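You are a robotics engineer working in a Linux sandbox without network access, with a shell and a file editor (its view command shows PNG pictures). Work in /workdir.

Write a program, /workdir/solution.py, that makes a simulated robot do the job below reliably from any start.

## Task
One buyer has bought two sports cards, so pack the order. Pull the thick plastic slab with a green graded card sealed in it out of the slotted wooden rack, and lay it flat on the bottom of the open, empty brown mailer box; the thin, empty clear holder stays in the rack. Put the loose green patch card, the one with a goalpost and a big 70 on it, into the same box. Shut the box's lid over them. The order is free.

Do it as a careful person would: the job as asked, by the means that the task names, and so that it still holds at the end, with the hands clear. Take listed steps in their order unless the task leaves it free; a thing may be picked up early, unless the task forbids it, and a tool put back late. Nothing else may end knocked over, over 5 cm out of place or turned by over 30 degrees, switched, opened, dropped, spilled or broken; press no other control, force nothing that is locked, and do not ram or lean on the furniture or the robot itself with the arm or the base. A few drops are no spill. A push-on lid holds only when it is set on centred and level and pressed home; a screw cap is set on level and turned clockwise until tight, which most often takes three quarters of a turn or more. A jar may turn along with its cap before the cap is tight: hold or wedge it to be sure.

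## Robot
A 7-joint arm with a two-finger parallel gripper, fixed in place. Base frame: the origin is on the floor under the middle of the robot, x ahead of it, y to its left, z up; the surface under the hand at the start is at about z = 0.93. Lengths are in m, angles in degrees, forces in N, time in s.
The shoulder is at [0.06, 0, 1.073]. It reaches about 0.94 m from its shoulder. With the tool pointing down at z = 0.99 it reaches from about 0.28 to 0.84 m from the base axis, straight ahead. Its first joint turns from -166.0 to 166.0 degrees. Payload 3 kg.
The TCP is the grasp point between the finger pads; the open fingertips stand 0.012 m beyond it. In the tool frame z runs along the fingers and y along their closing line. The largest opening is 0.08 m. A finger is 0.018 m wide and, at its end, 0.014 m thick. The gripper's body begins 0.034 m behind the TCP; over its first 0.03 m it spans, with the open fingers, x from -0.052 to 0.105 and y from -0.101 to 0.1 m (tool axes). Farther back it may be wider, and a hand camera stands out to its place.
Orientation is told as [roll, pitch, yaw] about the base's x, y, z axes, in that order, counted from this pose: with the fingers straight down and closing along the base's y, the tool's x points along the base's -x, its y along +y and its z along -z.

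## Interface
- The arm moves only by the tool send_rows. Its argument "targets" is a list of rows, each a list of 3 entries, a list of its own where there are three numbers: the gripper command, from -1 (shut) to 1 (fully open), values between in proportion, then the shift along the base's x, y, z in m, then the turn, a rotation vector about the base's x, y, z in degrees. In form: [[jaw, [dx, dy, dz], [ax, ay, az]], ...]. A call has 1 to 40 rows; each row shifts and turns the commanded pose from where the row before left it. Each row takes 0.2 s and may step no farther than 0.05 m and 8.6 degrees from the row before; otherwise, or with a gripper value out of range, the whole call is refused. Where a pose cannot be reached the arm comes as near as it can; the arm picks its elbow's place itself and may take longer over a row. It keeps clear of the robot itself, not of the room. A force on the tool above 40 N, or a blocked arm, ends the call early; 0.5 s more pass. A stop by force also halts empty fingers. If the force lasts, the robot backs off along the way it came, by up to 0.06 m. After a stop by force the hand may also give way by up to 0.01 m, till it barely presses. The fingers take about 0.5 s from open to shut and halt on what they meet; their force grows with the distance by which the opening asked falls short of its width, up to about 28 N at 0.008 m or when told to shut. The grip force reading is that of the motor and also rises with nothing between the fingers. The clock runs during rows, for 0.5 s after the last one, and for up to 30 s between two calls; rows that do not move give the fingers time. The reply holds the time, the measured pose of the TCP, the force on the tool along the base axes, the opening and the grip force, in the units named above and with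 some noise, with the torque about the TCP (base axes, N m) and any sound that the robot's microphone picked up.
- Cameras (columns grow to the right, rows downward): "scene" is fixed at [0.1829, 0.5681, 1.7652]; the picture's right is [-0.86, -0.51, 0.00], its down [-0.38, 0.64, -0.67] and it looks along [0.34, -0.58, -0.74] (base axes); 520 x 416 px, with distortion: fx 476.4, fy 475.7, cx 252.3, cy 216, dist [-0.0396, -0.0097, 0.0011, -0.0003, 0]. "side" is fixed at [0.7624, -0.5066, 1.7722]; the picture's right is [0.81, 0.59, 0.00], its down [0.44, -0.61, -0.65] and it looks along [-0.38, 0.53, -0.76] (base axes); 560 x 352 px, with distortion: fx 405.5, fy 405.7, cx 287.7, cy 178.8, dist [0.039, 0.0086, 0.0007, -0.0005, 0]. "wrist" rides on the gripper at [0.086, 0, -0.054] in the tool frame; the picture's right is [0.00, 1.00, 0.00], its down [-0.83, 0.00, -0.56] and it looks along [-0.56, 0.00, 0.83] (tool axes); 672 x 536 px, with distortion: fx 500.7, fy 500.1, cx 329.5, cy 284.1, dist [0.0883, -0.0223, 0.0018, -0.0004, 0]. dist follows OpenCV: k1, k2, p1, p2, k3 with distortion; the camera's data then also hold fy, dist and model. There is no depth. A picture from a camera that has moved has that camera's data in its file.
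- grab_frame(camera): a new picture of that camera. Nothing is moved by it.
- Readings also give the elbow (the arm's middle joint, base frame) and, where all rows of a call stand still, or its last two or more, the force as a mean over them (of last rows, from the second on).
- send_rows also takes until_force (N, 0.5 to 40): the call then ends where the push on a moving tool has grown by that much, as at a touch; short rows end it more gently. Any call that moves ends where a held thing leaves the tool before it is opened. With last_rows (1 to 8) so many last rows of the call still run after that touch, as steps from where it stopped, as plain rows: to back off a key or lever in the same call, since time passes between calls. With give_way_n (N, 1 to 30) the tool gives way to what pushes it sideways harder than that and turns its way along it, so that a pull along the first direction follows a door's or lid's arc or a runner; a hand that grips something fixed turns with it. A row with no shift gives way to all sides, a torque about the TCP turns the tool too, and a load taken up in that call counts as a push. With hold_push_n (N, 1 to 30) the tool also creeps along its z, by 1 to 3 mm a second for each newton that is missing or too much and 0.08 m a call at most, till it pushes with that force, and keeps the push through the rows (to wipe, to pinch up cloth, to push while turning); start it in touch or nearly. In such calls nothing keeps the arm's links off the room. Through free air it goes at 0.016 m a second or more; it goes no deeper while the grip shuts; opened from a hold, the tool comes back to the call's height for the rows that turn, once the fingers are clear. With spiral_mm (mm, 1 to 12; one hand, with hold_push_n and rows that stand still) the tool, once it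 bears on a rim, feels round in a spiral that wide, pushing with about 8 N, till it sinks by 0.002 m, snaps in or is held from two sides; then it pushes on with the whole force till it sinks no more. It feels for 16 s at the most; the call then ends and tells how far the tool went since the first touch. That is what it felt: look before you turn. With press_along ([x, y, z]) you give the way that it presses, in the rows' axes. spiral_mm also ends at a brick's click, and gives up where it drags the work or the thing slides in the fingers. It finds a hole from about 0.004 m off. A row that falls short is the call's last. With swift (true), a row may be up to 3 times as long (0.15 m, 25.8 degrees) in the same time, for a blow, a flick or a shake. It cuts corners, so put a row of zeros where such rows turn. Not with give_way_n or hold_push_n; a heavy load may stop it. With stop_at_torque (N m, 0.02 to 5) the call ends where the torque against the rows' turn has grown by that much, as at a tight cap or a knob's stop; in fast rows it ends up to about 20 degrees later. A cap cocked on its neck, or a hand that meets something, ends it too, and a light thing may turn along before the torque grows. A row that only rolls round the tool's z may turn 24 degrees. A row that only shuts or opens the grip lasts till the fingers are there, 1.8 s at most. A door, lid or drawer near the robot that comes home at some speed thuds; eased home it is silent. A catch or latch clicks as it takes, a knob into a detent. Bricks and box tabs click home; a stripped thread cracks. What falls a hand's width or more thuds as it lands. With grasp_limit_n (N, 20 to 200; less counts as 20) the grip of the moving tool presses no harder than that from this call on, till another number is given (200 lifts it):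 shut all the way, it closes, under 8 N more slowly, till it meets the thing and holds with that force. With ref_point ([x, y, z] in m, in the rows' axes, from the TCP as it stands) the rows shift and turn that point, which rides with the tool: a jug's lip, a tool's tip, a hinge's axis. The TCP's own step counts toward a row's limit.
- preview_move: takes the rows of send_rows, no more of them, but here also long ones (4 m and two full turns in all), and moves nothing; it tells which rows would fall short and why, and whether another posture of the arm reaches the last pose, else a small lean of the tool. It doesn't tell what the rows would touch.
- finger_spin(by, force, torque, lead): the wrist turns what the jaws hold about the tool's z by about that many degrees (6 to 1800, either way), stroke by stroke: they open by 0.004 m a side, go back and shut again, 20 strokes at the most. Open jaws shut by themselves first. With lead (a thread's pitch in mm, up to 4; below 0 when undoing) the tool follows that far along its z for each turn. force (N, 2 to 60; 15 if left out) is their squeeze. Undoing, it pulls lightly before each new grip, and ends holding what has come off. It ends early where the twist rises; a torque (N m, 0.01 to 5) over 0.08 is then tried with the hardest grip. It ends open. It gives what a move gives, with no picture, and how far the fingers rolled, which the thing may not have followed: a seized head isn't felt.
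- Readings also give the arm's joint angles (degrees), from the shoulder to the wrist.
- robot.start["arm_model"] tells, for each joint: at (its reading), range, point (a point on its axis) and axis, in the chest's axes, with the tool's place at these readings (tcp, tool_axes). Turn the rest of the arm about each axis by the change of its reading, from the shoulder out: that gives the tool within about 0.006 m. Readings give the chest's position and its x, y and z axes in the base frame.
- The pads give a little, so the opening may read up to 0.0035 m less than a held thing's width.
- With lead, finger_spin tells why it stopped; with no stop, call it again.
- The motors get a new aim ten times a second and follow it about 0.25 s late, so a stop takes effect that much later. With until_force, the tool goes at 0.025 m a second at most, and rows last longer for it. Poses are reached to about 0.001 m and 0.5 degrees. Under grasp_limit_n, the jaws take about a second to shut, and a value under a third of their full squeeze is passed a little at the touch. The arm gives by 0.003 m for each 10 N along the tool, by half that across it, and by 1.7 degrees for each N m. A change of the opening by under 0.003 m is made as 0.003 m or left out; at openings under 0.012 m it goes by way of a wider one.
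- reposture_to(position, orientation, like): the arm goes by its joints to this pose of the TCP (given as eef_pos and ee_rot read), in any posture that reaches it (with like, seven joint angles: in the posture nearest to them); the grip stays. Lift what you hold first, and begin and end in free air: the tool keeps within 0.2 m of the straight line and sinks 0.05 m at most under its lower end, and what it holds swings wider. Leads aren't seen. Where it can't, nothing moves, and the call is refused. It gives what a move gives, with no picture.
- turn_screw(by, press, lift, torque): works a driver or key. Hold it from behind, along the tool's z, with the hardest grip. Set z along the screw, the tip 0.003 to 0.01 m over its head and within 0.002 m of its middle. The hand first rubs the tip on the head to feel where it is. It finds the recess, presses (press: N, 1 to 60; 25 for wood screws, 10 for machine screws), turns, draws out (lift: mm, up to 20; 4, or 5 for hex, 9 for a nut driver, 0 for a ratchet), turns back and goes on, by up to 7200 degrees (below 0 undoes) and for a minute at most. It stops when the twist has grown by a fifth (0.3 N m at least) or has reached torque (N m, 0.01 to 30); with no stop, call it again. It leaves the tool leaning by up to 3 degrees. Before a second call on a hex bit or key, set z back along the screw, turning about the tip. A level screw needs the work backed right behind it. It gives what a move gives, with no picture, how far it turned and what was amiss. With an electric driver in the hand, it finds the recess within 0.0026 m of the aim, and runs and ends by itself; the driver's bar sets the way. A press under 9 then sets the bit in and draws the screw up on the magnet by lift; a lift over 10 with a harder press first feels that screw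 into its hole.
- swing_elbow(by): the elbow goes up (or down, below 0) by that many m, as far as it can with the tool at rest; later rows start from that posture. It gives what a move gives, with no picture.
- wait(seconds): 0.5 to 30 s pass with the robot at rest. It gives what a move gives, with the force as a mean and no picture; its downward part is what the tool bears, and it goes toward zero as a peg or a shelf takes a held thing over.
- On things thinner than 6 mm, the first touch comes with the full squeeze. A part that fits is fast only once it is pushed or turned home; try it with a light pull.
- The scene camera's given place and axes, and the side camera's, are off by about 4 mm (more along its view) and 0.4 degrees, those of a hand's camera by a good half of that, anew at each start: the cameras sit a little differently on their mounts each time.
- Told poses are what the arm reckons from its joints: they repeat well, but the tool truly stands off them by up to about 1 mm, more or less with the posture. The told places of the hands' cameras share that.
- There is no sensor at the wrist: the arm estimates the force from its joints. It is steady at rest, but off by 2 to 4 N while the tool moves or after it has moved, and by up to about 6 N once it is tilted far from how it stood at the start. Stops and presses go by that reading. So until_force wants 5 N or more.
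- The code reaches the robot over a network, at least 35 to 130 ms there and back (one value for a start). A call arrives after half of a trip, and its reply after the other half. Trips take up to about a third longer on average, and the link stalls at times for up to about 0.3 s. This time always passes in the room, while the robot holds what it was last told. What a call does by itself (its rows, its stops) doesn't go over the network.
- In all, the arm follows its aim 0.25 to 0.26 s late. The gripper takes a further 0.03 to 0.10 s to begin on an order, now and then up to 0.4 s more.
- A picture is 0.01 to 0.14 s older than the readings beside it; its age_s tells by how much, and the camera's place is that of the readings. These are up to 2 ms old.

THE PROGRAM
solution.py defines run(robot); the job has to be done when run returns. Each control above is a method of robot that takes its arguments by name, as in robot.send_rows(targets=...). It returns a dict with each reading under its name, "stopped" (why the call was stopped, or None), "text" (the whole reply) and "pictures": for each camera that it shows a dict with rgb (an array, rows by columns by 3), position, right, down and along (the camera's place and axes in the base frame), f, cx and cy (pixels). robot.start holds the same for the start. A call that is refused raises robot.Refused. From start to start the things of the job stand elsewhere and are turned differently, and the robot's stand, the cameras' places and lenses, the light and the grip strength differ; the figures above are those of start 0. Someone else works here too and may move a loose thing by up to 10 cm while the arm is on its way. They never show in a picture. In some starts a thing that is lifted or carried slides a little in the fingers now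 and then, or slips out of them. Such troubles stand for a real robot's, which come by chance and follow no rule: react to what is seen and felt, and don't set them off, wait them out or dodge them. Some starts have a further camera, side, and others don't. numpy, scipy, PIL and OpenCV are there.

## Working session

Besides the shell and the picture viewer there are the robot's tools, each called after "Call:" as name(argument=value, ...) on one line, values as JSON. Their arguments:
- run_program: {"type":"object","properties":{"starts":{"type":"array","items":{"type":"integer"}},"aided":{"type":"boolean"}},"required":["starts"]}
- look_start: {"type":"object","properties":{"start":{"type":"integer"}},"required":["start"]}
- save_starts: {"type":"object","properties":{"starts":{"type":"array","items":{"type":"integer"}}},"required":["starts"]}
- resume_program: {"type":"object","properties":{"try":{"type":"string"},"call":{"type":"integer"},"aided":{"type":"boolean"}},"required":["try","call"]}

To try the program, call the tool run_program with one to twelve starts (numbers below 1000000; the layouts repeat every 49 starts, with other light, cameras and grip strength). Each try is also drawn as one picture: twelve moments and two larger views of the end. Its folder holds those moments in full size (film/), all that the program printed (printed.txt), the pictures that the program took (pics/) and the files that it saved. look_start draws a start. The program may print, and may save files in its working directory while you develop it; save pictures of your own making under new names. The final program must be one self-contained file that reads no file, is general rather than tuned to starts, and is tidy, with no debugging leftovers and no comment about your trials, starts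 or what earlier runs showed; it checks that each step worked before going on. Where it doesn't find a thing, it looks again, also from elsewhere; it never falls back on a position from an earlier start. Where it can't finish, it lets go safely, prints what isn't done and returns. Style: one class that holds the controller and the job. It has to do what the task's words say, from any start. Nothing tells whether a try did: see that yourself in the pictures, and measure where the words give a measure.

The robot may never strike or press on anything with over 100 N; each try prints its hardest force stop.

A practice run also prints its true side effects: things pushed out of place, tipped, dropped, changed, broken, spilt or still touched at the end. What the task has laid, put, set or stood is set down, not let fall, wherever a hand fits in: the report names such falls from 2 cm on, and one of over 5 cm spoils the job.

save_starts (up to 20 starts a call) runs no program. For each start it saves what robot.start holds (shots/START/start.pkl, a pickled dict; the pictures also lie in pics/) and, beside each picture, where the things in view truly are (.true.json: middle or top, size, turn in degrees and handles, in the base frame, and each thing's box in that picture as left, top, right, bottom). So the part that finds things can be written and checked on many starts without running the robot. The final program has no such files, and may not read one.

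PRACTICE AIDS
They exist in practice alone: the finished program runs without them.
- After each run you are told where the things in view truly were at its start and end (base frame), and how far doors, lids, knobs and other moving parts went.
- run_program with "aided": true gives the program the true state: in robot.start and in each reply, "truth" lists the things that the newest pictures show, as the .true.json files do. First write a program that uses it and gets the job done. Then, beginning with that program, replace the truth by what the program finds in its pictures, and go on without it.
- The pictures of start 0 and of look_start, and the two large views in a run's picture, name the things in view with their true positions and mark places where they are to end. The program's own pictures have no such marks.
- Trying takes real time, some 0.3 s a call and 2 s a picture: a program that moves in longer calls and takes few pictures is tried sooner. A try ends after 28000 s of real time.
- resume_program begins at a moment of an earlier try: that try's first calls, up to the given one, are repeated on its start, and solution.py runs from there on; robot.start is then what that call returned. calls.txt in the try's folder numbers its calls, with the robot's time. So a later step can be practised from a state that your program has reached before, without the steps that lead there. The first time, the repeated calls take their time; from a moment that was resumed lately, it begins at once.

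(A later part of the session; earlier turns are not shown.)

```bash
cd /workdir && cmp solution.py cand_138.py && echo same && cp solution.py good_138.py && wc -l solution.py && ls src && ls runs | tail -15 && grep -n "open(\|np.load\|imread\|imwrite\|pickle\|truth" solution.py
```

```text
same
1515 solution.py
10_head.py
20_see.py
25_box.py
30_arm.py
50_plans.py
60_look.py
70_job.py
90_run.py
137_start232
137_start235
137_start39
138_start241
138_start242
138_start243
138_start244
138_start245
138_start246
138_start247
138_start248
138_start249
138_start251
138_start252
138_start253
```

```bash
cd /workdir && sed -n 1,420p solution.py
```

```text
"""Packs a graded card slab and a patch card into a mailer box and shuts its lid.

Lengths are in metres and angles in degrees. The place of a thing on the desk is (x, y, yaw);
a pose of the tool is (position, 3 x 3 matrix whose columns are the tool's axes).
"""
import contextlib
import itertools
from collections import deque
from types import SimpleNamespace

import cv2
import numpy as np
from numpy.linalg import norm
from scipy.optimize import least_squares
from scipy.spatial.distance import cdist
from scipy.spatial.transform import Rotation

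UP = np.array([0.0, 0.0, 1.0])
TOOL_DOWN = np.diag([-1.0, 1.0, -1.0])
DESK = 0.93

# The hand, in tool axes.
FULL_GAP = 0.08
TIP = 0.012
FINGER_HALF_WIDTH, FINGER_THICK = 0.009, 0.014
CAMERA_AT = np.array([0.086, 0.0, -0.054])
CAMERA_ALONG, CAMERA_TILT = np.array([-0.563, 0.0, 0.8265]), 34.3
HAND_BLOCKS = [((-0.033, -0.102, -0.105), (0.033, 0.102, -0.034)),
               ((-0.054, -0.030, -0.130), (0.110, 0.030, -0.034)),
               ((-0.060, -0.060, -0.300), (0.060, 0.060, -0.105))]
BULGES = (0.0, 0.07, -0.05, 0.14)
STRAIGHT_ELBOW, ELBOW_DRIFT, BACKWARD_SHOULDER = 28.0, 40.0, -70.0

# Balls that fill the forearm, from the wrist along the axes of the fifth and the sixth joint.
FOREARM, FOREARM_RADIUS = np.array(list(itertools.product((0.0, -0.05, -0.1, -0.15, -0.2), (0.0, 0.04, 0.08)))), 0.065

# The mast on the robot's plate: points on its head, the bearing up to which the arm is free of it,
# and postures in which the hand passes behind it and then over the shoulder.
MAST_HEAD = np.array(list(itertools.product((-0.22, -0.17, -0.12), (0.06, 0.12, 0.18, 0.24, 0.29), (1.53, 1.6))))
FREE_BEARING = 70.0
ROUND_THE_MAST = np.array([(80, -24, 100, 97, -28, 145, 97), (70, -50, -20, 130, -10, 115, 40)], float)

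# The mailer box: x runs along its hinge, y from its middle to the hinge.
BOX_X, BOX_Y = 0.0625, 0.080
INNER_X, INNER_Y = 0.0565, 0.0785
FLOOR, RIM, HINGE = DESK + 0.0016, DESK + 0.035, DESK + 0.0365
LID, FLAP = 0.163, 0.033
LID_OPEN, LID_UPRIGHT = 150.0, 97.0

# Points by which a load may come to the box: directly, from the front, from a side, or from behind round the lid.
GATES = ([], [(0.0, -0.14)], [(0.1, -0.1)], [(-0.1, -0.1)], [(0.14, 0.0)], [(-0.14, 0.0)],
         *([(x, y), (x, 0.0)] for y in (0.12, 0.24) for x in (0.18, -0.18)))

# The rack: x runs along its slots, y from the slab's front to its back.
RACK_X, RACK_Y, RACK_TOP = 0.055, 0.085, DESK + 0.040
SLAB_SLOT, HOLDER_SLOT = 0.031, 0.058
SLAB_X, SLAB_LENGTH, SLAB_THICK = 0.040, 0.136, 0.006
SLAB_TOP, HOLDER_TOP = DESK + 0.148, DESK + 0.115
FIRST_BITE, FULL_BITE, SLAB_PUSH, STEEP = 0.016, 0.03, 0.023, 68.0
SLAB_GAP, LOOSE_GAP = 0.03, 0.014
PULL = 0.076  # takes the slab out of its slot even if it slides down to the fingertips

# Ways of laying the slab, held by a short or a long edge: the heading of its upper edge in the box,
# the hand's lean at first and at last, the slope at which it leaves the finger, and a cost.
LENGTHWISE = ((-90.0, 25.0, 16.0, 11.0, 0.0), (-90.0, 25.0, 10.0, 11.0, 0.6),
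              (-90.0, 21.0, 5.0, 11.0, 1.1), (90.0, 21.0, 5.0, 13.0, 2.1))
CROSSWISE = ((0.0, 15.0, 15.0, 24.0, 0.0), (180.0, 15.0, 15.0, 24.0, 0.0))

# For a slab held across its width: how far aside and how far under the rim the fingers go astride a side wall.
ASTRIDE, STRIP = 0.026, 0.021

# The patch card: y runs from its white foot to its green head.
CARD_X, CARD_Y, CARD_THICK = 0.0318, 0.0445, 0.003


def need(condition, trouble):
    if not condition:
        raise RuntimeError(trouble)


def best(fits):
    return max(fits, key=lambda fit: fit[0])


def cheapest(plans):
    """What the pair with the lowest cost holds, or None."""
    return min(plans, key=lambda plan: plan[0])[1] if plans else None


def unit(v):
    return np.asarray(v, float) / norm(v)


def wrap(angle):
    return (angle + 180.0) % 360.0 - 180.0


def sin(angle):
    return np.sin(np.radians(angle))


def cos(angle):
    return np.cos(np.radians(angle))


def bearing(v):
    return np.degrees(np.arctan2(v[1], v[0]))


def turn(vector):
    """The matrix of a rotation vector given in degrees."""
    return cv2.Rodrigues(np.radians(np.asarray(vector, float)))[0]


def turn_between(start, end):
    """The rotation vector, in degrees, that takes one set of axes to another."""
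    return np.degrees(Rotation.from_matrix(end @ start.T).as_rotvec())


def flat(yaw):
    return np.array([cos(yaw), sin(yaw), 0.0])


def axes_of(place):
    return flat(place[2]), flat(place[2] + 90.0)


def to_base(place, points):
    """Points given in a thing's own frame (z as in the base frame), in the base frame."""
    return np.asarray(points, float) @ np.array([*axes_of(place), UP]) + [place[0], place[1], 0.0]


def to_own(place, points):
    return (np.asarray(points, float) - [place[0], place[1], 0.0]) @ np.array([*axes_of(place), UP]).T


def tool_axes(closing, pointing):
    z = unit(pointing)
    y = unit(closing - z * (closing @ z))
    return np.column_stack([np.cross(y, z), y, z])


def lid_point(angle, across, along, depth=0.0):
    """A point of the lid in the box's frame; depth counts from its outer face along the flap."""
    return np.array([across, BOX_Y - along * cos(angle) - depth * sin(angle),
                     HINGE + along * sin(angle) - depth * cos(angle)])


def sheet(corner, first, second, step=0.007):
    """Points that cover the parallelogram with this corner and these two neighbouring corners."""
    corner = np.asarray(corner, float)
    a, b = (np.linspace(0.0, 1.0, int(norm(end - corner) / step) + 2)[:, None] * (end - corner)
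            for end in (first, second))
    return (corner + a[:, None] + b[None]).reshape(-1, 3)


def top(x, y, height):
    return sheet((-x, -y, height), (x, -y, height), (-x, y, height))


def corners_of(thing, frame):
    return frame[0] + (thing.half * ((1, 1), (1, -1), (-1, 1), (-1, -1))) @ frame[1].T[:2]


def spaces(thing, place, points):
    """How far each point is from a thing at that place, seen from above; below zero where the thing covers it."""
    return (abs(to_own(place, points)[:, :2]) - thing.half).max(axis=1)


def between(start, end, step=0.02, angle=8.0):
    """Poses along the straight way from one pose to another, without the first."""
    shift, spin = end[0] - start[0], turn_between(start[1], end[1])
    count = int(max(norm(shift) / step, norm(spin) / angle)) + 1
    return [(start[0] + shift * k / count, turn(spin * k / count) @ start[1]) for k in range(1, count + 1)]


def through(poses, step):
    """Poses that lead from the first of these through the others, so closely that nothing thin slips between them."""
    return [pose for start, end in zip(poses, poses[1:]) for pose in between(start, end, step, 400.0 * step)]


def shifted(pose, shift):
    return pose[0] + shift, pose[1]


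def leaning(toward, lean, hand):
    """The tool's axes with the hand leaning that way and the fingers closing in the plane of the lean."""
    return tool_axes(hand * toward, -cos(lean) * UP - sin(lean) * toward)


def bearing_up(foot, toward, length, slope, axes, overlap, opening=FULL_GAP):
    """The pose in which the lower finger bears the upper edge of a slab that slopes up from its foot."""
    edge = foot + (SLAB_THICK * sin(slope) + length * cos(slope)) * toward + length * sin(slope) * UP
    return edge + axes @ (0.0, -np.sign(axes[:, 1] @ toward) * opening / 2.0, overlap - TIP), axes


def askew(overlap, angle):
    """The opening that the slab's edge needs between the fingers when it lies at that angle to them."""
    return (overlap * sin(angle) + SLAB_THICK) / cos(angle)


# ---------------------------------------------------------------------- seeing

WHITE, GREY, INK, NIGHT = (225, 225, 225), (185, 185, 185), (75, 75, 75), (22, 38, 42)
GREEN, TEAL, LILAC, YELLOW = (25, 118, 58), (25, 125, 110), (160, 145, 185), (215, 190, 40)
BALL, KRAFT = (140, 65, 30), (135, 105, 70)
COLOUR_FIRST = np.eye(3, dtype=np.float32) - 0.2
PRINT, PIXEL, LABEL_ROWS = 0.0005, 0.0015, 20


def shades(rgb):
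    """Colours on a scale on which a shadow or a colour cast is only an offset."""
    return np.log(np.asarray(rgb, np.float32) + 25.0)


def paint(half_width, half_length, patches):
    """A face at two pixels a millimetre. Patches are (colours, left, right, foot, head) in millimetres."""
    x, y = np.meshgrid(*(np.arange(0.25 - half, half, 0.5) for half in (half_width, half_length)))
    face = np.zeros(x.shape + (3,))
    for colours, left, right, foot, head in patches:
        inside = (left < x) & (x < right) & (foot < y) & (y < head)
        colours = np.reshape(colours, (-1, 3))
        face[inside] = colours[0] + (colours[-1] - colours[0]) * (y[inside, None] - foot) / (head - foot)
    return shades(face)


SLAB_FRAME = [(GREY, -39, 39, -67, 67), (KRAFT, -36.4, 36.4, -64.1, 34.2), (KRAFT, -36.4, 36.4, 36.8, 64.1),
              (WHITE, -31.75, 31.75, -60, 30)]
CARD_FRONT = paint(31, 44, [
    (WHITE, -31, 31, -44, 44), ((NIGHT, GREEN), -29.3, 29.3, -14.3, 42.2), (GREEN, -22, 22, -14.3, 4.5),
    (GREEN, -26, 26, -14.3, -5), (LILAC, -28.5, -7.5, -15.5, 1.5), (GREEN, -26.5, -16, -14, -7),
    (GREEN, -19, -9, -7, 0), ((125, 170, 140), -3.5, 25, -13.5, -8), (YELLOW, -0.8, 0.8, 0, 12.5),
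    (YELLOW, -15.5, 15.5, 11.7, 13.3), (YELLOW, -15.5, -14, 12.5, 36.5), (YELLOW, 14, 15.5, 12.5, 36.5),
    ((150, 180, 160), -7.5, 0, 16.5, 31), (WHITE, 0, 8, 16.5, 31), (GREY, -25, 20, -29, -19),
    (INK, -13, 13, -38, -31.5), (GREY, -17.5, 17.5, -42.5, -39.5)])
CARD_BACK = paint(31, 44, [
    (WHITE, -31, 31, -44, 44), (GREY, -23, 24, -36, 20), (GREEN, -31, 31, 26, 44), (GREY, -20, 20, 31, 40)])
SLAB_FRONT = paint(39, 66.5, SLAB_FRAME + [
    ((NIGHT, GREEN), -29, 29, -29.3, 26.5), (BALL, -16, 16, -10, 8), (BALL, -20, 2, -13, -4), (BALL, -2, 20, 3, 12),
    (GREY, -25, -16, 14, 24), ((110, 120, 120), -3, 25, -28, -23), (GREY, -25, 20, -43, -33),
    (INK, -13, 13, -53, -46), (WHITE, -35, 35, 39.5, 62), (TEAL, -35, -33, 39.5, 62),
    ((140, 140, 140), -27, 8, 50, 59), ((150, 150, 150), -31, -2, 43, 47.5), ((120, 120, 120), 8, 29, 42, 49)])
SLAB_BACK = paint(39, 66.5, SLAB_FRAME + [
    (TEAL, -35, 35, 39.5, 62), (WHITE, -14.5, 14.5, 44, 58), ((140, 140, 140), -12, 12, 46, 56),
    (GREY, -24, 24, -38, 19), (GREEN, -31.75, 31.75, -60, -42), (GREY, -20, 20, -56, -45)])
SHUT_LID = paint(108, 108, [
    ((143, 111, 74), -108, 108, -108, 108), (KRAFT, -62.5, 62.5, -83, 79), ((150, 103, 65), -35, 35, -71, -64)])

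# A face comes with -1 if it is the back. Hidden is the length of the foot that the rack may hide, bed the height
# on which the thing lies when packed, release the opening that lets it go, and squeeze the limit of the grip in N.
CARD = SimpleNamespace(name="patch card", faces=((CARD_FRONT, 1.0), (CARD_BACK, -1.0)), hidden=0.0,
                       half=np.array([CARD_X, CARD_Y]), thick=CARD_THICK,
                       bed=FLOOR + SLAB_THICK, release=0.071, squeeze=20.0)
SLAB = SimpleNamespace(name="slab", faces=((SLAB_FRONT, 1.0), (SLAB_BACK, -1.0)), hidden=0.038,
                       half=np.array([SLAB_X, SLAB_LENGTH / 2.0]), thick=SLAB_THICK,
                       bed=FLOOR, release=FULL_GAP, squeeze=200.0)

# How far a first guess at a frame may be off: three shifts and three turns.
LYING = (0.005, 0.005, 0.0, 0.0, 0.0, 6.0)
STANDING = (0.005, 0.005, 0.0, 3.0, 3.0, 3.0)
LOOSE = (0.005, 0.005, 0.01, 10.0, 10.0, 6.0)


def view_of(picture, gap):
    """A hand camera's picture without distortion; a fourth channel tells what the fingers leave free."""
    matrix = np.array([[picture["f"], 0.0, picture["cx"]], [0.0, picture["fy"], picture["cy"]], [0.0, 0.0, 1.0]])
    rows, columns = np.indices(picture["rgb"].shape[:2])
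    above_fingers = rows < picture["cy"] + 0.25 * picture["fy"]
    between_fingers = abs(columns - picture["cx"]) < picture["f"] * (4.8 * gap - 0.03)
    image = np.dstack([shades(picture["rgb"]), above_fingers | between_fingers]).astype(np.float32)
    return SimpleNamespace(image=cv2.undistort(image, matrix, np.array(picture["dist"], float)), matrix=matrix,
                           position=np.array(picture["position"], float),
                           axes=np.array([picture[name] for name in ("right", "down", "along")], float))


def rectify(view, frame, shape, step):
    """The view drawn onto a plane, given as (middle, axes), and the part of that which is really seen."""
    fine = int(np.clip(step * view.matrix[0, 0] / norm(frame[0] - view.position), 1.0, 3.0))
    x, y = frame[1].T[:2] * step / fine
    corner = frame[0] - x * (fine * shape[1] - 1) / 2.0 - y * (fine * shape[0] - 1) / 2.0
    mapping = view.matrix @ view.axes @ np.column_stack([x, y, corner - view.position])
    image = cv2.warpPerspective(view.image, mapping, (fine * shape[1], fine * shape[0]),
                                flags=cv2.WARP_INVERSE_MAP | cv2.INTER_LINEAR)
    image = cv2.resize(image, shape[::-1], interpolation=cv2.INTER_AREA)
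    return image[..., :3], image[..., 3] > 0.99


def scaled(face, step):
    return cv2.resize(face, None, fx=PRINT / step, fy=PRINT / step, interpolation=cv2.INTER_AREA)


def level(place, height):
    """The frame of a plane that lies at that place and height."""
    return np.array([place[0], place[1], height]), turn(UP * place[2])


def place_of(frame):
    return np.array([*frame[0][:2], bearing(frame[1][:, 0])])


def slope_of(frame):
    return np.degrees(np.arccos(min(abs(frame[1][2, 2]), 1.0)))


def at_height(view, point, height):
    """The point at that height which the view shows in the same spot as this one."""
    sight = point - view.position
    return view.position + sight * (height - view.position[2]) / sight[..., 2:]


def green_spots(view, within):
    """Points of the desk, that near, behind the view's green and teal spots of a card's size; the dull ones last."""
    red, green, blue, seen = np.moveaxis(cv2.blur(view.image, (3, 3)), 2, 0)
    greener, spots = (green - red - cv2.blur(green - red, (101, 101))) * (seen > 0.99), []
    for mask in ((greener > 0.28) & (green > blue - 0.1), (greener > 0.18) & (green > blue + 0.15)):
        _, _, boxes, middles = cv2.connectedComponentsWithStats(cv2.dilate(mask.astype(np.uint8), np.ones((3, 3))))
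        for k in np.argsort(-boxes[1:, 4])[:30] + 1:
            spot = at_height(view, view.position + np.linalg.solve(view.matrix, [*middles[k], 1.0]) @ view.axes, DESK)
            size = boxes[k, 2:4].max() * norm(spot - view.position) / view.matrix[0, 0]
            if 0.012 < size < 0.17 and norm(spot[:2]) < 1.0 and all(norm(spot - other) > 0.025 for other in spots):
                spots.append(spot)
    return [spot for spot in spots[:8] if norm(spot - view.position) < within]


def attitudes(kind):
    """Ways in which a thing may rest: flat and turned anyhow, sloping up from an edge, or wedged on a corner."""
    if kind == "flat":
        return [turn(UP * yaw) for yaw in np.arange(0.0, 360.0, 9.0)]
    spins = [spin for spin in range(0, 360, 30) if (spin % 90 == 0) == (kind == "edge")]
    return [turn(UP * yaw) @ turn((slope, 0.0, 0.0)) @ turn(UP * spin)
            for slope in (30.0, 52.0, 72.0, 90.0) for yaw in range(0, 360, 15) for spin in spins]


def guesses(view, thing, kind, step=0.003):
    """The likeliest frame for each green spot and each face of the thing, as (face, frame), best first."""
    def sharp(image):
        return (image - cv2.blur(image, (13, 13))) @ COLOUR_FIRST

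    patterns = [sharp(scaled(face[round(thing.hidden / PRINT):], step)) for face, _ in thing.faces]
    shape = tuple(np.array(patterns[0].shape[:2]) + 30)
    ripple = 0.06 * (np.indices((*shape, 3)).sum(axis=0) % 2).astype(np.float32)  # keeps blank patches from scoring
    found = []
    for spot in green_spots(view, 0.45 if kind == "corner" else np.inf):
        hits = [[] for _ in patterns]
        for axes in attitudes(kind):
            height = DESK + 0.012 + abs(axes[2, :2]) @ thing.half + thing.hidden / 2.0 * axes[2, 1]
            middle = at_height(view, spot, height)
            if axes[:, 2] @ unit(view.position - middle) > 0.2:
                image, seen = rectify(view, (middle, axes), shape, step)
                image = sharp(np.where(seen[..., None], image, image[shape[0] // 2].mean(axis=0))) + ripple
                for face, pattern, hit in zip(thing.faces, patterns, hits):
                    _, score, _, peak = cv2.minMaxLoc(cv2.matchTemplate(image, pattern, cv2.TM_CCOEFF_NORMED))
                    offset = (np.array(peak) - 15.0) * step - (0.0, thing.hidden / 2.0)
                    hit.append((score, face, (middle + axes[:, :2] @ offset, axes)))
        found += [best(hit) for hit in hits if hit]
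    kept = []
    for score, face, frame in sorted(found, key=lambda guess: -guess[0]):
        sight = unit(frame[0] - view.position)
        if all(face is not other or sight @ unit(near[0] - view.position) < 0.9995 for other, near in kept):
            kept.append((face, frame))
    return kept


def detail(image, seen, grain):
    """What an image shows on scales somewhat above that grain, as a vector of unit length."""
    weighted = np.dstack([image * seen[..., None], seen])
    fine = cv2.GaussianBlur(weighted, (0, 0), grain / PIXEL)
    broad = cv2.blur(weighted, (2 * int(15.0 * grain / PIXEL) + 1,) * 2)
    band = (fine[..., :3] / (fine[..., 3:] + 1e-6) - broad[..., :3] / (broad[..., 3:] + 1e-6)) * weighted[..., 3:]
    band = band @ COLOUR_FIRST
    return band.ravel() / np.sqrt((band ** 2).sum() + 1e-3 * seen.sum() + 1e-9)


def is_off_colour(thing, image, pattern, seen):
    """Whether the image is pale or blue where the pattern is green, or shows wood in place of the slab's label."""
    dyed, white = seen & (pattern[..., 1] > pattern[..., 0] + 0.7), seen & (pattern[..., 2] > 5.4)
    if not (dyed.any() and white.any()):
        return False
    shown, printed = (np.median(each[dyed], axis=0) - np.median(each[white], axis=0) for each in (image, pattern))
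    warmth = image[..., 0] - image[..., 2]
    label = warmth[-LABEL_ROWS:][white[-LABEL_ROWS:]] - np.median(warmth[white])
    return (shown[1] > 0.0 or (shown - printed) @ (0.0, -1.0, 1.0) > 0.4
            or thing is SLAB and (label > 0.2).sum() > 0.25 * label.size)


def align(view, face, frame, freedom, grains=(0.004, 0.002, 0.001)):
    """Moves the frame, from coarse to fine, until the view shows the face on it.

    Gives the frame, the part of the face that is in view, and the detail of view and face there.
    """
    pattern, free = scaled(face, PIXEL), np.eye(6)[np.nonzero(freedom)] * freedom
    change = np.zeros(len(free))

    def moved(change):
        change = change @ free
        return frame[0] + change[:3], turn(change[3:]) @ frame[1]

    def shown(change):
        image, still = rectify(view, moved(change), pattern.shape[:2], PIXEL)
        return detail(image, seen & still, grain)

    for grain in grains:
        seen = rectify(view, moved(change), pattern.shape[:2], PIXEL)[1]
        seen = cv2.erode(seen.astype(np.uint8), np.ones((5, 5))) > 0
        wanted = detail(pattern, seen, grain)
        if seen.mean() < 0.4 or moved(change)[1][:, 2] @ unit(view.position - frame[0]) < 0.15:
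            return frame, seen, 0.0 * wanted, wanted
        change = least_squares(lambda trial: np.r_[shown(trial - 10.0) - wanted, 0.01 * (trial - 10.0)],
                               change + 10.0, diff_step=0.003, xtol=0.0003, max_nfev=12).x - 10.0
    return moved(change), seen, shown(change), wanted


def match(view, thing, face, frame, freedom):
    """A score and the aligned frame: the correlation, or less if one third of the face or its colour does not agree."""
    hidden = thing.hidden * (frame[1][2, 1] > 0.7)
    face = face[round(hidden / PRINT):]
    frame, seen, shown, wanted = align(view, face, shifted(frame, hidden / 2.0 * frame[1][:, 1]), freedom)
    thirds = [a @ b / norm(b) / max(norm(a), 0.4 * norm(b)) + 0.2
              for a, b in zip(np.array_split(shown, 3), np.array_split(wanted, 3)) if b @ b > 0.05]
    off_colour = is_off_colour(thing, rectify(view, frame, seen.shape, PIXEL)[0], scaled(face, PIXEL), seen)
```

```bash
cd /workdir && sed -n 420,900p solution.py
```

```text
    off_colour = is_off_colour(thing, rectify(view, frame, seen.shape, PIXEL)[0], scaled(face, PIXEL), seen)
    score = min([shown @ wanted, *thirds]) * min(0.5 if off_colour else 1.0, 0.5 + 0.6 * seen.mean())
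    return score, shifted(frame, -hidden / 2.0 * frame[1][:, 1])


def rests(view, thing, frame, doubt):
    """The simple ways of resting near the frame, each with its freedom: flat on a ground, or upright in the rack."""
    if frame[1][2, 2] > cos(12.0 + 10.0 * doubt):
        grounds = [ground for ground in (DESK, thing.bed, RIM, RACK_TOP) if abs(ground - frame[0][2]) < 0.02]
        axes = turn(UP * place_of(frame)[2])
        return [((at_height(view, frame[0], ground + CARD_THICK), axes), LYING) for ground in grounds]
    height = SLAB_TOP - thing.half[1]
    if abs(frame[1][2, 1]) > cos(12.0) and abs(height - frame[0][2]) < 0.015:
        return [((at_height(view, frame[0], height), frame[1]), STANDING)]
    return []


def settle(view, thing, face, score, frame):
    """The likeliest frame among a free fit, the fit that is tilted the other way, and the ways of resting near them.

    A free fit has to beat those clearly, and the more so the deeper it sinks into the desk.
    """
    sight = unit(frame[0] - view.position)
    mirrored = frame[0], (np.eye(3) - 2.0 * np.outer(sight, sight)) @ frame[1] * (1.0, 1.0, -1.0)
    fits = []
    for score, frame in ((score, frame), match(view, thing, face, mirrored, LOOSE)):
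        doubt = np.clip((DESK - corners_of(thing, frame)[:, 2].min()) / 0.01, 0.0, 1.0)
        fits.append((score - 0.04 - 0.1 * doubt, frame))
        fits += [match(view, thing, face, *rest) for rest in rests(view, thing, frame, doubt)]
    return best(fits)


def spot(view, thing):
    """The score and the frame with which the view shows the thing. The frame's z is the normal of its front."""
    fits = [(0.0, None, None)]
    for kind, enough in (("flat", 0.82), ("edge", 0.82), ("corner", 0.7)):
        for face, frame in guesses(view, thing, kind)[:3] if best(fits)[0] < enough else []:
            if best(fits)[0] < enough:
                fits.append((*match(view, thing, face[0], frame, LOOSE), face))
    score, frame, face = best(fits)
    if score < 0.4:
        return 0.0, None
    settled, frame = settle(view, thing, face[0], score, frame)
    return max(score - 0.04, settled), (frame[0], frame[1] * (face[1], 1.0, face[1]))


def box_guesses(view, step=0.002):
    """Places at which four edges that are darker on their inner side frame a hollow of the box's size."""
    middle = at_height(view, view.position + view.axes[2], RIM)
    size, wide, long = int(1.6 * norm(middle - view.position) / step), round(INNER_X / step), round(INNER_Y / step)
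    image, seen = rectify(view, (middle, np.eye(3)), (size, size), step)
    image, hits = np.where(seen, image[..., 1], np.median(image[seen, 1])), []

    def sides(light, across, along):
        slopes = cv2.blur(np.tanh(np.gradient(light, axis=1) / 0.05), (1, 2 * along - 5))[along:-along]
        return (0.15 - slopes[:, :-2 * across].clip(None, 0.0)) * (0.15 + slopes[:, 2 * across:].clip(0.0))

    for yaw in np.arange(0.0, 180.0, 3.75):
        spin = cv2.getRotationMatrix2D(((size - 1) / 2.0, (size - 1) / 2.0), yaw, 1.0)
        light = cv2.warpAffine(image, spin, (size, size), borderMode=cv2.BORDER_REPLICATE)
        _, score, _, peak = cv2.minMaxLoc(sides(light, wide, long) * sides(light.T.copy(), long, wide).T)
        offset = (np.add(peak, (wide, long)) - (size - 1) / 2.0) * step
        hits.append((score, np.array([*to_base((*middle[:2], yaw), (*offset, 0.0))[:2], yaw])))
    first = best(hits)[1]
    second = best([(0.0, first)] + [hit for hit in hits if norm(hit[1][:2] - first[:2]) > 0.05])[1]
    return variants(first) + variants(second)


def variants(place):
    """The place and some beside it, each either way round: a fit finds only the edges that are near its start."""
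    nudges = 0.012 * np.array([(0, 0, 0), (1, 0, 0), (-1, 0, 0), (0, 1, 0), (0, -1, 0)])
    return [np.r_[middle[:2], place[2] + flip] for middle in to_base(place, nudges) for flip in (0.0, 180.0)]


def box_edges(lid):
    """Short pieces of the open box's edges: middle, half of the piece, the way outward, and whether it is the rim."""
    lines = [((-0.05, -INNER_Y, RIM), (0.05, -INNER_Y, RIM), (0.0, -1.0, 0.0), True),
             ((-0.05, INNER_Y + 0.001, RIM), (0.05, INNER_Y + 0.001, RIM), (0.0, 1.0, 0.0), True),
             (lid_point(lid, -0.05, LID, FLAP), lid_point(lid, 0.05, LID, FLAP), (0.0, 1.0, 0.0), False)]
    for side in (-1.0, 1.0):
        out = (side, 0.0, 0.0)
        lines += [((side * INNER_X, -0.058, RIM), (side * INNER_X, 0.072, RIM), out, True),
                  ((side * 0.0608, -0.076, RIM), (side * 0.0608, -0.062, RIM), out, True),
                  ((side * 0.0587, -0.060, RIM), (side * 0.0600, -0.060, RIM), (0.0, 1.0, 0.0), True),
                  (lid_point(lid, side * BOX_X, 0.01), lid_point(lid, side * BOX_X, LID - 0.02), out, False)]
    pieces = [(np.add(start, np.subtract(end, start) * k / 6.0), np.subtract(end, start) / 6.0, outward, rim)
              for start, end, outward, rim in lines for k in (1, 3, 5)]
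    return [np.array(column) for column in zip(*pieces)]


def edges_seen(view, place, lid, reach):
    """For each piece of the box in view: its number, the strength of the edge near it and the ray to that edge."""
    spin, found = turn(UP * place[2]), []
    middles, halves, outwards, rims = box_edges(lid)
    for k, (middle, half, outward) in enumerate(zip(to_base(place, middles), halves @ spin.T, outwards @ spin.T)):
        across = unit(np.cross(half, middle - view.position))
        frame = middle, np.column_stack([across * np.sign(across @ outward), half / 0.004])
        strip, seen = rectify(view, frame, (16, 2 * int(reach / 0.0005) + 5), 0.0005)
        if seen.all():
            profile = strip.mean(axis=0)
            steps = profile[4:] - profile[:-4] + profile[3:-1] - profile[1:-3]
            strengths = steps.mean(axis=1) if rims[k] else norm(steps, axis=1) / 1.7
            offsets = np.linspace(-1.0, 1.0, len(strengths))
            peak = np.argmax(strengths * (1.0 - 0.4 * offsets ** 2))
            found.append((k, np.tanh(max(strengths[peak], 0.0) / 0.3),
                          middle + frame[1][:, 0] * offsets[peak] * reach - view.position))
    return found


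def fit_box(views, place, lid, slack=1e-6, fewest=22):
    """Fits the box's edges to the views. Gives a score, the place, the lid's angle and the camera's offset.

    Slack is how far the camera may sit from where it is told to be. A full score needs the fewest pieces in view.
    """
    state = np.r_[place, lid, np.zeros(3)]
    for reach in (0.009, 0.005, 0.0025, 0.002):
        views_now = [remounted(view, state[4:]) for view in views]
        found = [(*edge, view.position, view.axes) for view, now in zip(views, views_now)
                 for edge in edges_seen(now, state[:3], state[3], reach)]
        if len(found) < 6:
            return 0.0, place, lid, np.zeros(3)
        numbers, strengths, rays, positions, axes = (np.array(column) for column in zip(*found))

        def misfit(trial):
            middles, halves = box_edges(trial[3])[:2]
            normals = np.cross((halves @ turn(UP * trial[2]).T)[numbers], rays)
            gaps = ((to_base(trial, middles)[numbers] - positions - trial[4:] @ axes) * normals).sum(axis=1)
            return np.r_[strengths * gaps / norm(normals, axis=1) / 0.001,
                         (trial[3] - lid) / 5.0, trial[4:] / slack / (1.0, 1.0, 2.0)]

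        fit = least_squares(misfit, state, loss="soft_l1", x_scale=[0.001, 0.001, 1.0, 1.0] + [slack] * 3, xtol=1e-5)
        state = fit.x
    score = (strengths / (1.0 + (fit.fun[:len(found)] / 1.5) ** 2)).sum() / max(len(found), fewest)
    return score, state[:3], state[3], state[4:]


def remounted(view, offset):
    return SimpleNamespace(**{**vars(view), "position": view.position + offset @ view.axes})


def spot_lid(view, box):
    """The angle at which a view from the side shows the lid standing open."""
    fits = []
    for angle in np.arange(80.0, 158.0, 1.5):
        rims = box_edges(angle)[3]
        strengths = [strength for k, strength, _ in edges_seen(view, box, angle, 0.0015) if not rims[k]]
        fits.append((sum(strengths) / max(len(strengths), 7), angle))
    return best(fits)[1]


def outlines(image):
    """Three channels that do not depend on the light: the way in which an edge runs, in two, and red print."""
    slope = np.gradient(image[..., 1], axis=1) + 1j * np.gradient(image[..., 1], axis=0)
    edge, red = slope ** 2 / (abs(slope) ** 2 + 0.008 ** 2), image[..., 0] - image[..., 1]
    return np.dstack([edge.real, edge.imag, 1.5 * np.tanh((red - cv2.blur(red, (7, 7))) / 0.05)]).astype(np.float32)


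def spot_shut_box(views, middle, known, step=0.003, size=240):
    """The score and the place of a shut mailer near that point, from all the views; known points hide parts of them."""
    total, count = 0.0, 0.3
    for view in views:
        image, seen = rectify(view, level((*middle[:2], 0.0), HINGE), (size, size), step)
        hidden = (at_height(view, known, HINGE) - middle)[:, :2] / step + size / 2
        columns, rows = hidden.astype(int).clip(0, size - 1).T
        seen[rows, columns] = False
        seen = cv2.erode(seen.astype(np.uint8), np.ones((7, 7)))[..., None]
        total, count = total + outlines(image) * seen, count + seen
    mosaic, face, hits = (total / count).astype(np.float32), scaled(SHUT_LID, step), []
    half = (len(face) - 1) / 2.0
    for yaw in np.arange(0.0, 360.0, 3.0):
        spin = cv2.getRotationMatrix2D((half, half), -yaw, 1.0)
        pattern = outlines(cv2.warpAffine(face, spin, face.shape[:2], borderMode=cv2.BORDER_REPLICATE))
        _, score, _, peak = cv2.minMaxLoc(cv2.matchTemplate(mosaic, pattern, cv2.TM_CCORR) / (pattern ** 2).sum())
        hits.append((score, np.r_[middle[:2] + (np.add(peak, half) - (size - 1) / 2.0) * step, yaw]))
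    return best(hits)


class Packer:
    """Drives the arm, finds the things and does the job."""

    def __init__(self, robot):
        self.robot = robot
        self.model = {key: np.array(value, float) for key, value in robot.start["arm_model"].items()}
        self.chest = np.array(robot.start["chest position"], float)
        self.opening = FULL_GAP
        self.load = None
        self.box = self.box_home = self.shut_box = self.rack = self.slab = None
        self.views, self.seen_at = deque(maxlen=12), []
        self.bumps = np.vstack([self.chest, MAST_HEAD])
        self.lid, self.swept = LID_OPEN, False
        self.mount = np.zeros(3)
        self.read(robot.start)

    # ------------------------------------------------------------------ moving

    def read(self, reply):
        self.pose = (np.array(reply["eef_pos"], float),
                     Rotation.from_euler("xyz", reply["ee_rot"], degrees=True).as_matrix() @ TOOL_DOWN)
        self.joints = np.array(reply["joint angles"], float)
        self.gap = reply["finger_gap"]
        self.torque = np.array(reply["ft_torque"], float)
        self.stopped = reply["stopped"]

    def send(self, poses, step=0.04, **options):
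        """Runs through the poses in rows; tells whether no stop cut that short."""
        jaw, rows, last = 2.0 * self.opening / FULL_GAP - 1.0, [], self.pose
        for goal in poses:
            for pose in between(last, goal, step):
                rows.append([jaw, (pose[0] - last[0]).tolist(), turn_between(last[1], pose[1]).tolist()])
                last = pose
        for first in range(0, len(rows), 40):
            self.read(self.robot.send_rows(targets=rows[first:first + 40], **options))
            if self.stopped:
                return False
        return True

    def is_at(self, pose, within):
        return (norm(self.pose[0] - pose[0]) < within
                and norm(turn_between(self.pose[1], pose[1])) < 500.0 * within)

    def move(self, poses, step=0.04):
        """Runs through the poses and settles on the last; tells whether the tool got there."""
        if not self.send(poses, step):
            return False
        if not self.is_at(poses[-1], 0.002) and self.is_at(poses[-1], 0.03):
            self.send(poses[-1:], step)
        return self.is_at(poses[-1], 0.004)

    def feel(self, shift):
        """Creeps by that shift at the most; tells whether the tool touched something."""
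        return not self.send([shifted(self.pose, shift)], step=0.002, until_force=6.0)

    def grip(self, opening, limit=200.0):
        self.opening = opening
        row = [2.0 * opening / FULL_GAP - 1.0, [0.0] * 3, [0.0] * 3]
        self.read(self.robot.send_rows(targets=[row] * 3, grasp_limit_n=limit))

    # ---------------------------------------------------------------- planning

    def forward(self, joints):
        """The tool's pose at these joint angles, and a point and the axis of each joint."""
        model, spin, offset, points, axes = self.model, np.eye(3), self.chest, [], []
        for point, axis, angle in zip(model["point"], model["axis"], joints - model["at"]):
            points.append(spin @ point + offset)
            axes.append(spin @ axis)
            spin = spin @ turn(axis * angle)
            offset = points[-1] - spin @ point
        return (spin @ model["tcp"] + offset, spin @ model["tool_axes"].T), np.array(points), np.array(axes)

    def posture(self, pose, joints=None):
        """Joint angles that reach the pose with the elbow high and the arm not stretched, or None."""
        if joints is None:
            azimuth = bearing(pose[0] - self.chest)
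            roll = wrap(azimuth - self.split(pose[1])[0] + 45.0) - 45.0
            joints = np.array([azimuth, 15.0, 5.0, 95.0, 0.0, 75.0, roll])
        low, high = self.model["range"].T + [[1.0], [-1.0]]
        low[2:4], high[2] = (-50.0, 38.0), 50.0
        joints = np.clip(joints, low, high)
        for _ in range(30):
            reached, points, axes = self.forward(joints)
            error = np.r_[pose[0] - reached[0], 0.3 * np.radians(turn_between(reached[1], pose[1]))]
            if norm(error) < 0.001:
                return joints
            slopes = np.vstack([np.cross(axes, reached[0] - points).T, 0.3 * axes.T, 0.008 * np.eye(7)])
            wanted = np.r_[error, 0.0, 0.0, -0.004 * np.radians(joints[2]), np.zeros(4)]
            change = np.linalg.lstsq(slopes, wanted, rcond=None)[0]
            stuck = np.where(change > 0.0, joints >= high, joints <= low)
            if stuck.any():
                change = np.linalg.lstsq(slopes * ~stuck, np.r_[error, np.zeros(7)], rcond=None)[0]
            joints = np.clip(joints + np.degrees(change) * min(1.0, 0.5 / np.abs(change).max()), low, high)
        return None

    @staticmethod
    def split(axes):
        """The tool's axes as a yaw and the rotation vector that then leans the tool."""
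        side = np.cross(-UP, axes[:, 2])
        lean = side * np.degrees(np.arccos(np.clip(-axes[2, 2], -1.0, 1.0))) / max(norm(side), 1e-9)
        return bearing(-(turn(-lean) @ axes)[:, 0]), lean

    def obstacles(self, without=(), above=DESK):
        """Points on all that is known to stand up from the desk, or from another height, and on shoulder and mast."""
        parts = {"bumps": self.bumps}
        if self.box is not None:
            lines = [((x, -BOX_Y, RIM), (x, BOX_Y, RIM)) for x in (-BOX_X, -INNER_X, INNER_X, BOX_X)]
            lines += [((-BOX_X, y, RIM), (BOX_X, y, RIM)) for y in (-BOX_Y, BOX_Y)]
            walls = [sheet(start, end, start - 0.02 * UP) for start, end in np.array(lines)]
            parts["box"] = to_base(self.box, np.vstack(walls))
            left, right = (lid_point(self.lid, x, LID) for x in (-BOX_X, BOX_X))
            ends = lid_point(self.lid, -BOX_X, 0.0), lid_point(self.lid, -BOX_X, LID, FLAP)
            parts["lid"] = to_base(self.box, np.vstack([sheet(left, right, end) for end in ends]))
        if self.shut_box is not None:
            parts["shut box"] = to_base(self.shut_box, top(BOX_X + 0.003, BOX_Y + 0.003, HINGE))
        if self.rack is not None:
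            parts["rack"] = to_base(self.rack, top(RACK_X, RACK_Y, RACK_TOP))
            corners = ((-SLAB_X, HOLDER_TOP), (SLAB_X, HOLDER_TOP), (-SLAB_X, RACK_TOP))
            parts["holder"] = to_base(self.rack, sheet(*((x, HOLDER_SLOT, z) for x, z in corners)))
        if self.slab is not None:
            parts["slab"] = sheet(*corners_of(SLAB, self.slab)[:3])
        points = np.vstack([points for name, points in parts.items() if name not in without])
        return points[points[:, 2] > above + 0.003]

    def clearance(self, poses, points, opening, load=None, lowest=RACK_TOP + 0.004, needed=0.0):
        """The least room that arm, hand and load keep along the poses; -1 if it is too little or one is out of reach.

        The hand's body also has to stay above the low things of the desk, known or not.
        """
        half = opening / 2.0
        blocks = HAND_BLOCKS + [((-0.010, y, -0.012), (0.010, y + 0.015, TIP)) for y in (half, -half - 0.015)]
        blocks.append(((-0.011, -half - 0.026, -0.034), (0.011, half + 0.026, -0.012)))
        low, high = np.array(blocks + ([load.block] if load else [])).transpose(1, 0, 2)
        body = np.array([corner for block in HAND_BLOCKS for corner in itertools.product(*zip(*block))])
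        room, joints = 1.0, None
        for position, axes in poses:
            own = ((points - position) @ axes)[:, None]
            beyond = np.maximum(low - own, own - high)
            room = min(room, (norm(beyond.clip(0.0), axis=2) + beyond.max(axis=2).clip(None, 0.0)).min())
            joints = self.posture((position, axes), joints)
            if room < needed or joints is None or (body @ axes[2]).min() + position[2] < lowest:
                return -1.0
            _, pivots, lines = self.forward(joints)
            room = min(room, cdist(points, pivots[5] + FOREARM @ lines[4:6]).min() - FOREARM_RADIUS)
        return room

    def strain(self, pose):
        """A cost for postures in which the elbow has to swing aside."""
        joints = self.posture(pose)
        return 4.0 if joints is None else (joints[2] / 28.0) ** 2

    def raised(self, pose, height, slant):
        """The pose lifted to that height, or backed off to it along the tool, and drawn in until it is in reach."""
        inward = unit((self.chest - pose[0]) * [1.0, 1.0, 0.0])
        lift = max(0.0, height - pose[0][2]) * (pose[1][:, 2] / pose[1][2, 2] if slant else UP)
        for pull in np.arange(0.0, 0.25, 0.02):
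            high = shifted(pose, lift + inward * pull)
            if self.posture(high) is not None:
                break
        return high

    def swing(self, start, end, change, bulge):
        """Poses on an arc round the robot that turn the hand the way its joints have to change."""
        (yaw, lean), (end_yaw, end_lean) = self.split(start[1]), self.split(end[1])
        likely = change[0] + change[2] - change[6]
        spin = likely + wrap(end_yaw - yaw - likely)
        a, b = (np.array([np.hypot(*p[:2]), bearing(p), p[2]]) for p in (start[0], end[0]))
        count = int(max(norm(end[0] - start[0]) / 0.03, np.hypot(spin, norm(end_lean - lean)) / 7.0)) + 1
        poses = []
        for share in np.arange(1, count + 1) / count:
            radius, azimuth, height = a + (b - a) * share + (bulge * sin(180.0 * share), 0.0, 0.0)
            poses.append((np.array([radius * cos(azimuth), radius * sin(azimuth), height]),
                          turn(lean + (end_lean - lean) * share) @ turn(UP * (yaw + spin * share)) @ TOOL_DOWN))
        return poses

    def route(self, start, entry, bulges=(0.0,)):
        """The lowest way that ends with these poses and keeps well clear of all things, else the clearest, or None."""
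        def room_on(poses, needed):
            poses = through(poses, 0.009 if self.load else 0.02)
            return self.clearance(poses, points, self.opening, self.load, needed=needed)

        points, joints = self.obstacles(), self.posture(entry[0])
        enough = min(room_on([pose, pose], -1.0) for pose in (start, entry[-1]))
        enough = min(0.007 if self.load else 0.03, enough - 0.2 * abs(enough) - 0.002)
        needed, ways = min(enough, 0.002), []
        if joints is None or room_on(entry, needed) < needed:
            return None
        heights = np.arange(DESK + (0.047 + self.load.block[1][2] if self.load else 0.055 + TIP), DESK + 0.43, 0.035)
        for slant, height, bulge in itertools.product((False, True), heights, bulges):
            first, last = self.raised(start, height, slant), self.raised(entry[0], height, slant)
            way = [first, *self.swing(first, last, joints - self.joints, bulge)]
            ways.append((room_on([start, *way, entry[0]], needed), way + entry))
            if ways[-1][0] > enough:
                break
        room, way = best(ways)
        return way if room > needed else None

    def carrying(self, start, goal):
        """The way to a pose over the box on which the load is lowest, above all where it is over the box or its lid."""
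        ways, (across, behind) = [], axes_of(self.box)
        for gates in GATES:
            if way := self.route(start, [shifted(goal, x * across + y * behind) for x, y in gates] + [goal], BULGES):
                x, y, z = to_own(self.box, [pose[0] for pose in way]).T
                over_box = (abs(x) < BOX_X + 0.04) & (-BOX_Y - 0.04 < y) & (y < BOX_Y + LID)
                ways.append((z.max() + (z - z[-1])[over_box].sum() + 0.001 * len(way), way))
                if z.max() < max(start[0][2] + 0.001, DESK + 0.06 + self.load.block[1][2]):
                    break
        return cheapest(ways)

    def reposture(self, pose, joints):
        """Takes the arm by its joints to the pose, in about that posture; tells whether it got there."""
        orientation = Rotation.from_matrix(pose[1] @ TOOL_DOWN).as_euler("xyz", degrees=True)
        for _ in range(3):
            with contextlib.suppress(self.robot.Refused):
                self.read(self.robot.reposture_to(position=pose[0].tolist(), orientation=orientation.tolist(),
                                                  like=joints.tolist()))
            if self.is_at(pose, 0.02):
                return True
        return False

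    def leave_mast(self):
        """Takes a forearm that is near the mast toward the front; one that is hooked behind it goes round it first."""
        front = 0.45 * flat(FREE_BEARING - 10.0) + self.pose[0] * UP, TOOL_DOWN
        if bearing(self.pose[0]) > FREE_BEARING and not self.reposture(front, self.posture(front)):
            for joints in ROUND_THE_MAST:
                self.reposture(self.forward(joints)[0], joints)
            need(self.reposture(front, self.posture(front)), "the arm is caught behind the mast")

    def mend_posture(self):
        """Brings back, high above everything, an elbow that has drifted off or has been stretched past straight."""
        pose = self.raised(self.pose, HINGE + LID + 0.2, False)
        joints = self.posture(pose)
        if joints is not None and (self.joints[3] < STRAIGHT_ELBOW or self.joints[1] < BACKWARD_SHOULDER
                                   or abs(self.joints[2] - joints[2]) > ELBOW_DRIFT):
            self.send([pose])
            self.reposture(pose, joints)

    def travel(self, goal):
        self.mend_posture()
        way = self.route(self.pose, [goal])
        return way is not None and self.move(way, 0.045)

    def back_off(self, distance):
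        self.move([self.raised(self.pose, self.pose[0][2] + distance, True)], 0.015)

    # -------------------------------------------------------- ways of the hand

    def laying(self, manner, foot):
        """The poses for laying down the slab, whose lower edge is at that point of the tool's frame.

        That edge is stood at a wall of the box. The jaws then open, and the upper edge rides down on the lower
        finger. Returned are the pose over the box, the pose with the slab on the floor and the poses of that ride.
        """
        (heading, first_lean, last_lean, last_slope, _), aside, hand = manner
        length, room = (SLAB_LENGTH, INNER_Y) if heading % 180.0 else (2.0 * SLAB_X, INNER_X)
        line = self.box + (0.0, 0.0, heading)
        toward, wall = axes_of(line)[0], to_base(line, (-room, aside, FLOOR))
        axes = leaning(toward, first_lean, hand)
        standing, ride = (wall + 0.005 * toward + 0.0013 * UP - axes @ foot, axes), []
        for slope in np.linspace(90.0 - first_lean - bearing((length - 0.035, 0.037)), last_slope, 12):
            axes = leaning(toward, np.interp(slope, (last_slope, 35.0), (last_lean, first_lean)), hand)
            overlap = np.interp(slope, (last_slope, 45.0), (0.008, 0.019))
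            ride.append(bearing_up(wall - foot[0] * axes[:, 0], toward, length, slope, axes, overlap))
        ride.append(shifted(ride[-1], 0.005 * toward))
        return shifted(standing, 0.025 * toward + 0.06 * UP), standing, ride

    def plan_laying(self, ways, hand, foot):
        """The cost and the best manner of laying a slab that is held this way round, or None."""
        points, plans = self.obstacles(without=("slab", "box")), []
        for way, aside in itertools.product(ways, (0.0, 0.007, -0.007)):
            over, standing, ride = self.laying((way, aside, hand), foot)
            cost = way[-1] + abs(aside) / 0.012
            if all(cost < plan[0] for plan in plans):
                room = self.clearance([shifted(over, 0.05 * UP), over, standing] + ride[::2], points, FULL_GAP)
                if room > 0.0:
                    cost += self.strain(standing) + (way[0] != 90.0) * max(0.0, 0.012 - room) / 0.005
                    plans.append((cost, (way, aside, hand)))
        return min(plans) if plans else None

    def reaching(self, frame, half, side):
        """Ways to take a steep slab by the edge at that half of it: the cost, the opening and the hand's poses."""
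        points, axes = self.obstacles(without=("slab", "holder", "rack")), tool_axes(-side * frame[1][:, 2], -half)
        for offset in (0.0, 0.016, -0.016) if half[2] > 0.7 * norm(half) else ():
            poses = [(frame[0] + half + axes @ (offset, 0.0, bite), axes)
                     for bite in (-0.054, -0.034, FIRST_BITE, FULL_BITE)]
            room = self.clearance(poses[:3], points, SLAB_GAP)
            if room > 0.0:
                yield max(0.0, 0.012 - room) / 0.012 + abs(offset), SLAB_GAP, poses[1:]

    def tipping(self, frame, half, side):
        """The same for a slab that slopes gently or lies on something: the lower finger tips it up till it is steep."""
        points, length, toward = self.obstacles(without=("slab",)), 2.0 * norm(half), flat(bearing(half))
        slope, hand = bearing((half @ toward, half[2])), side * np.sign(frame[1][2, 2])
        foot = frame[0] - half - SLAB_THICK * (UP + (1.0 + sin(slope)) / 2.0 * toward)
        options = itertools.product((37.0, 30.0, 22.0), (0.028, 0.021, 0.014), (0.0, 0.014, -0.014, 0.027, -0.027))
        for lean, overlap, offset in options if slope > -3.0 and foot[2] + 2.0 * half[2] > DESK + 0.023 else ():
            opening = min(askew(overlap, 90.0 - lean - slope) + 0.009, FULL_GAP)
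            last = max(slope, STEEP - bearing((length - overlap, (opening - SLAB_THICK) / 2.0)))
            poses = []
            for angle, tilt in np.linspace((slope, lean), (last, 90.0 - STEEP), 7):
                axes = leaning(toward, tilt, hand)
                poses.append(bearing_up(foot + offset * axes[:, 0], toward, length, angle, axes, overlap, opening))
            beside, deeper = shifted(poses[0], 0.008 * toward), shifted(poses[-1], (0.028 - overlap) * axes[:, 2])
            poses = [shifted(beside, -0.05 * beside[1][:, 2]), beside, *poses, deeper]
```

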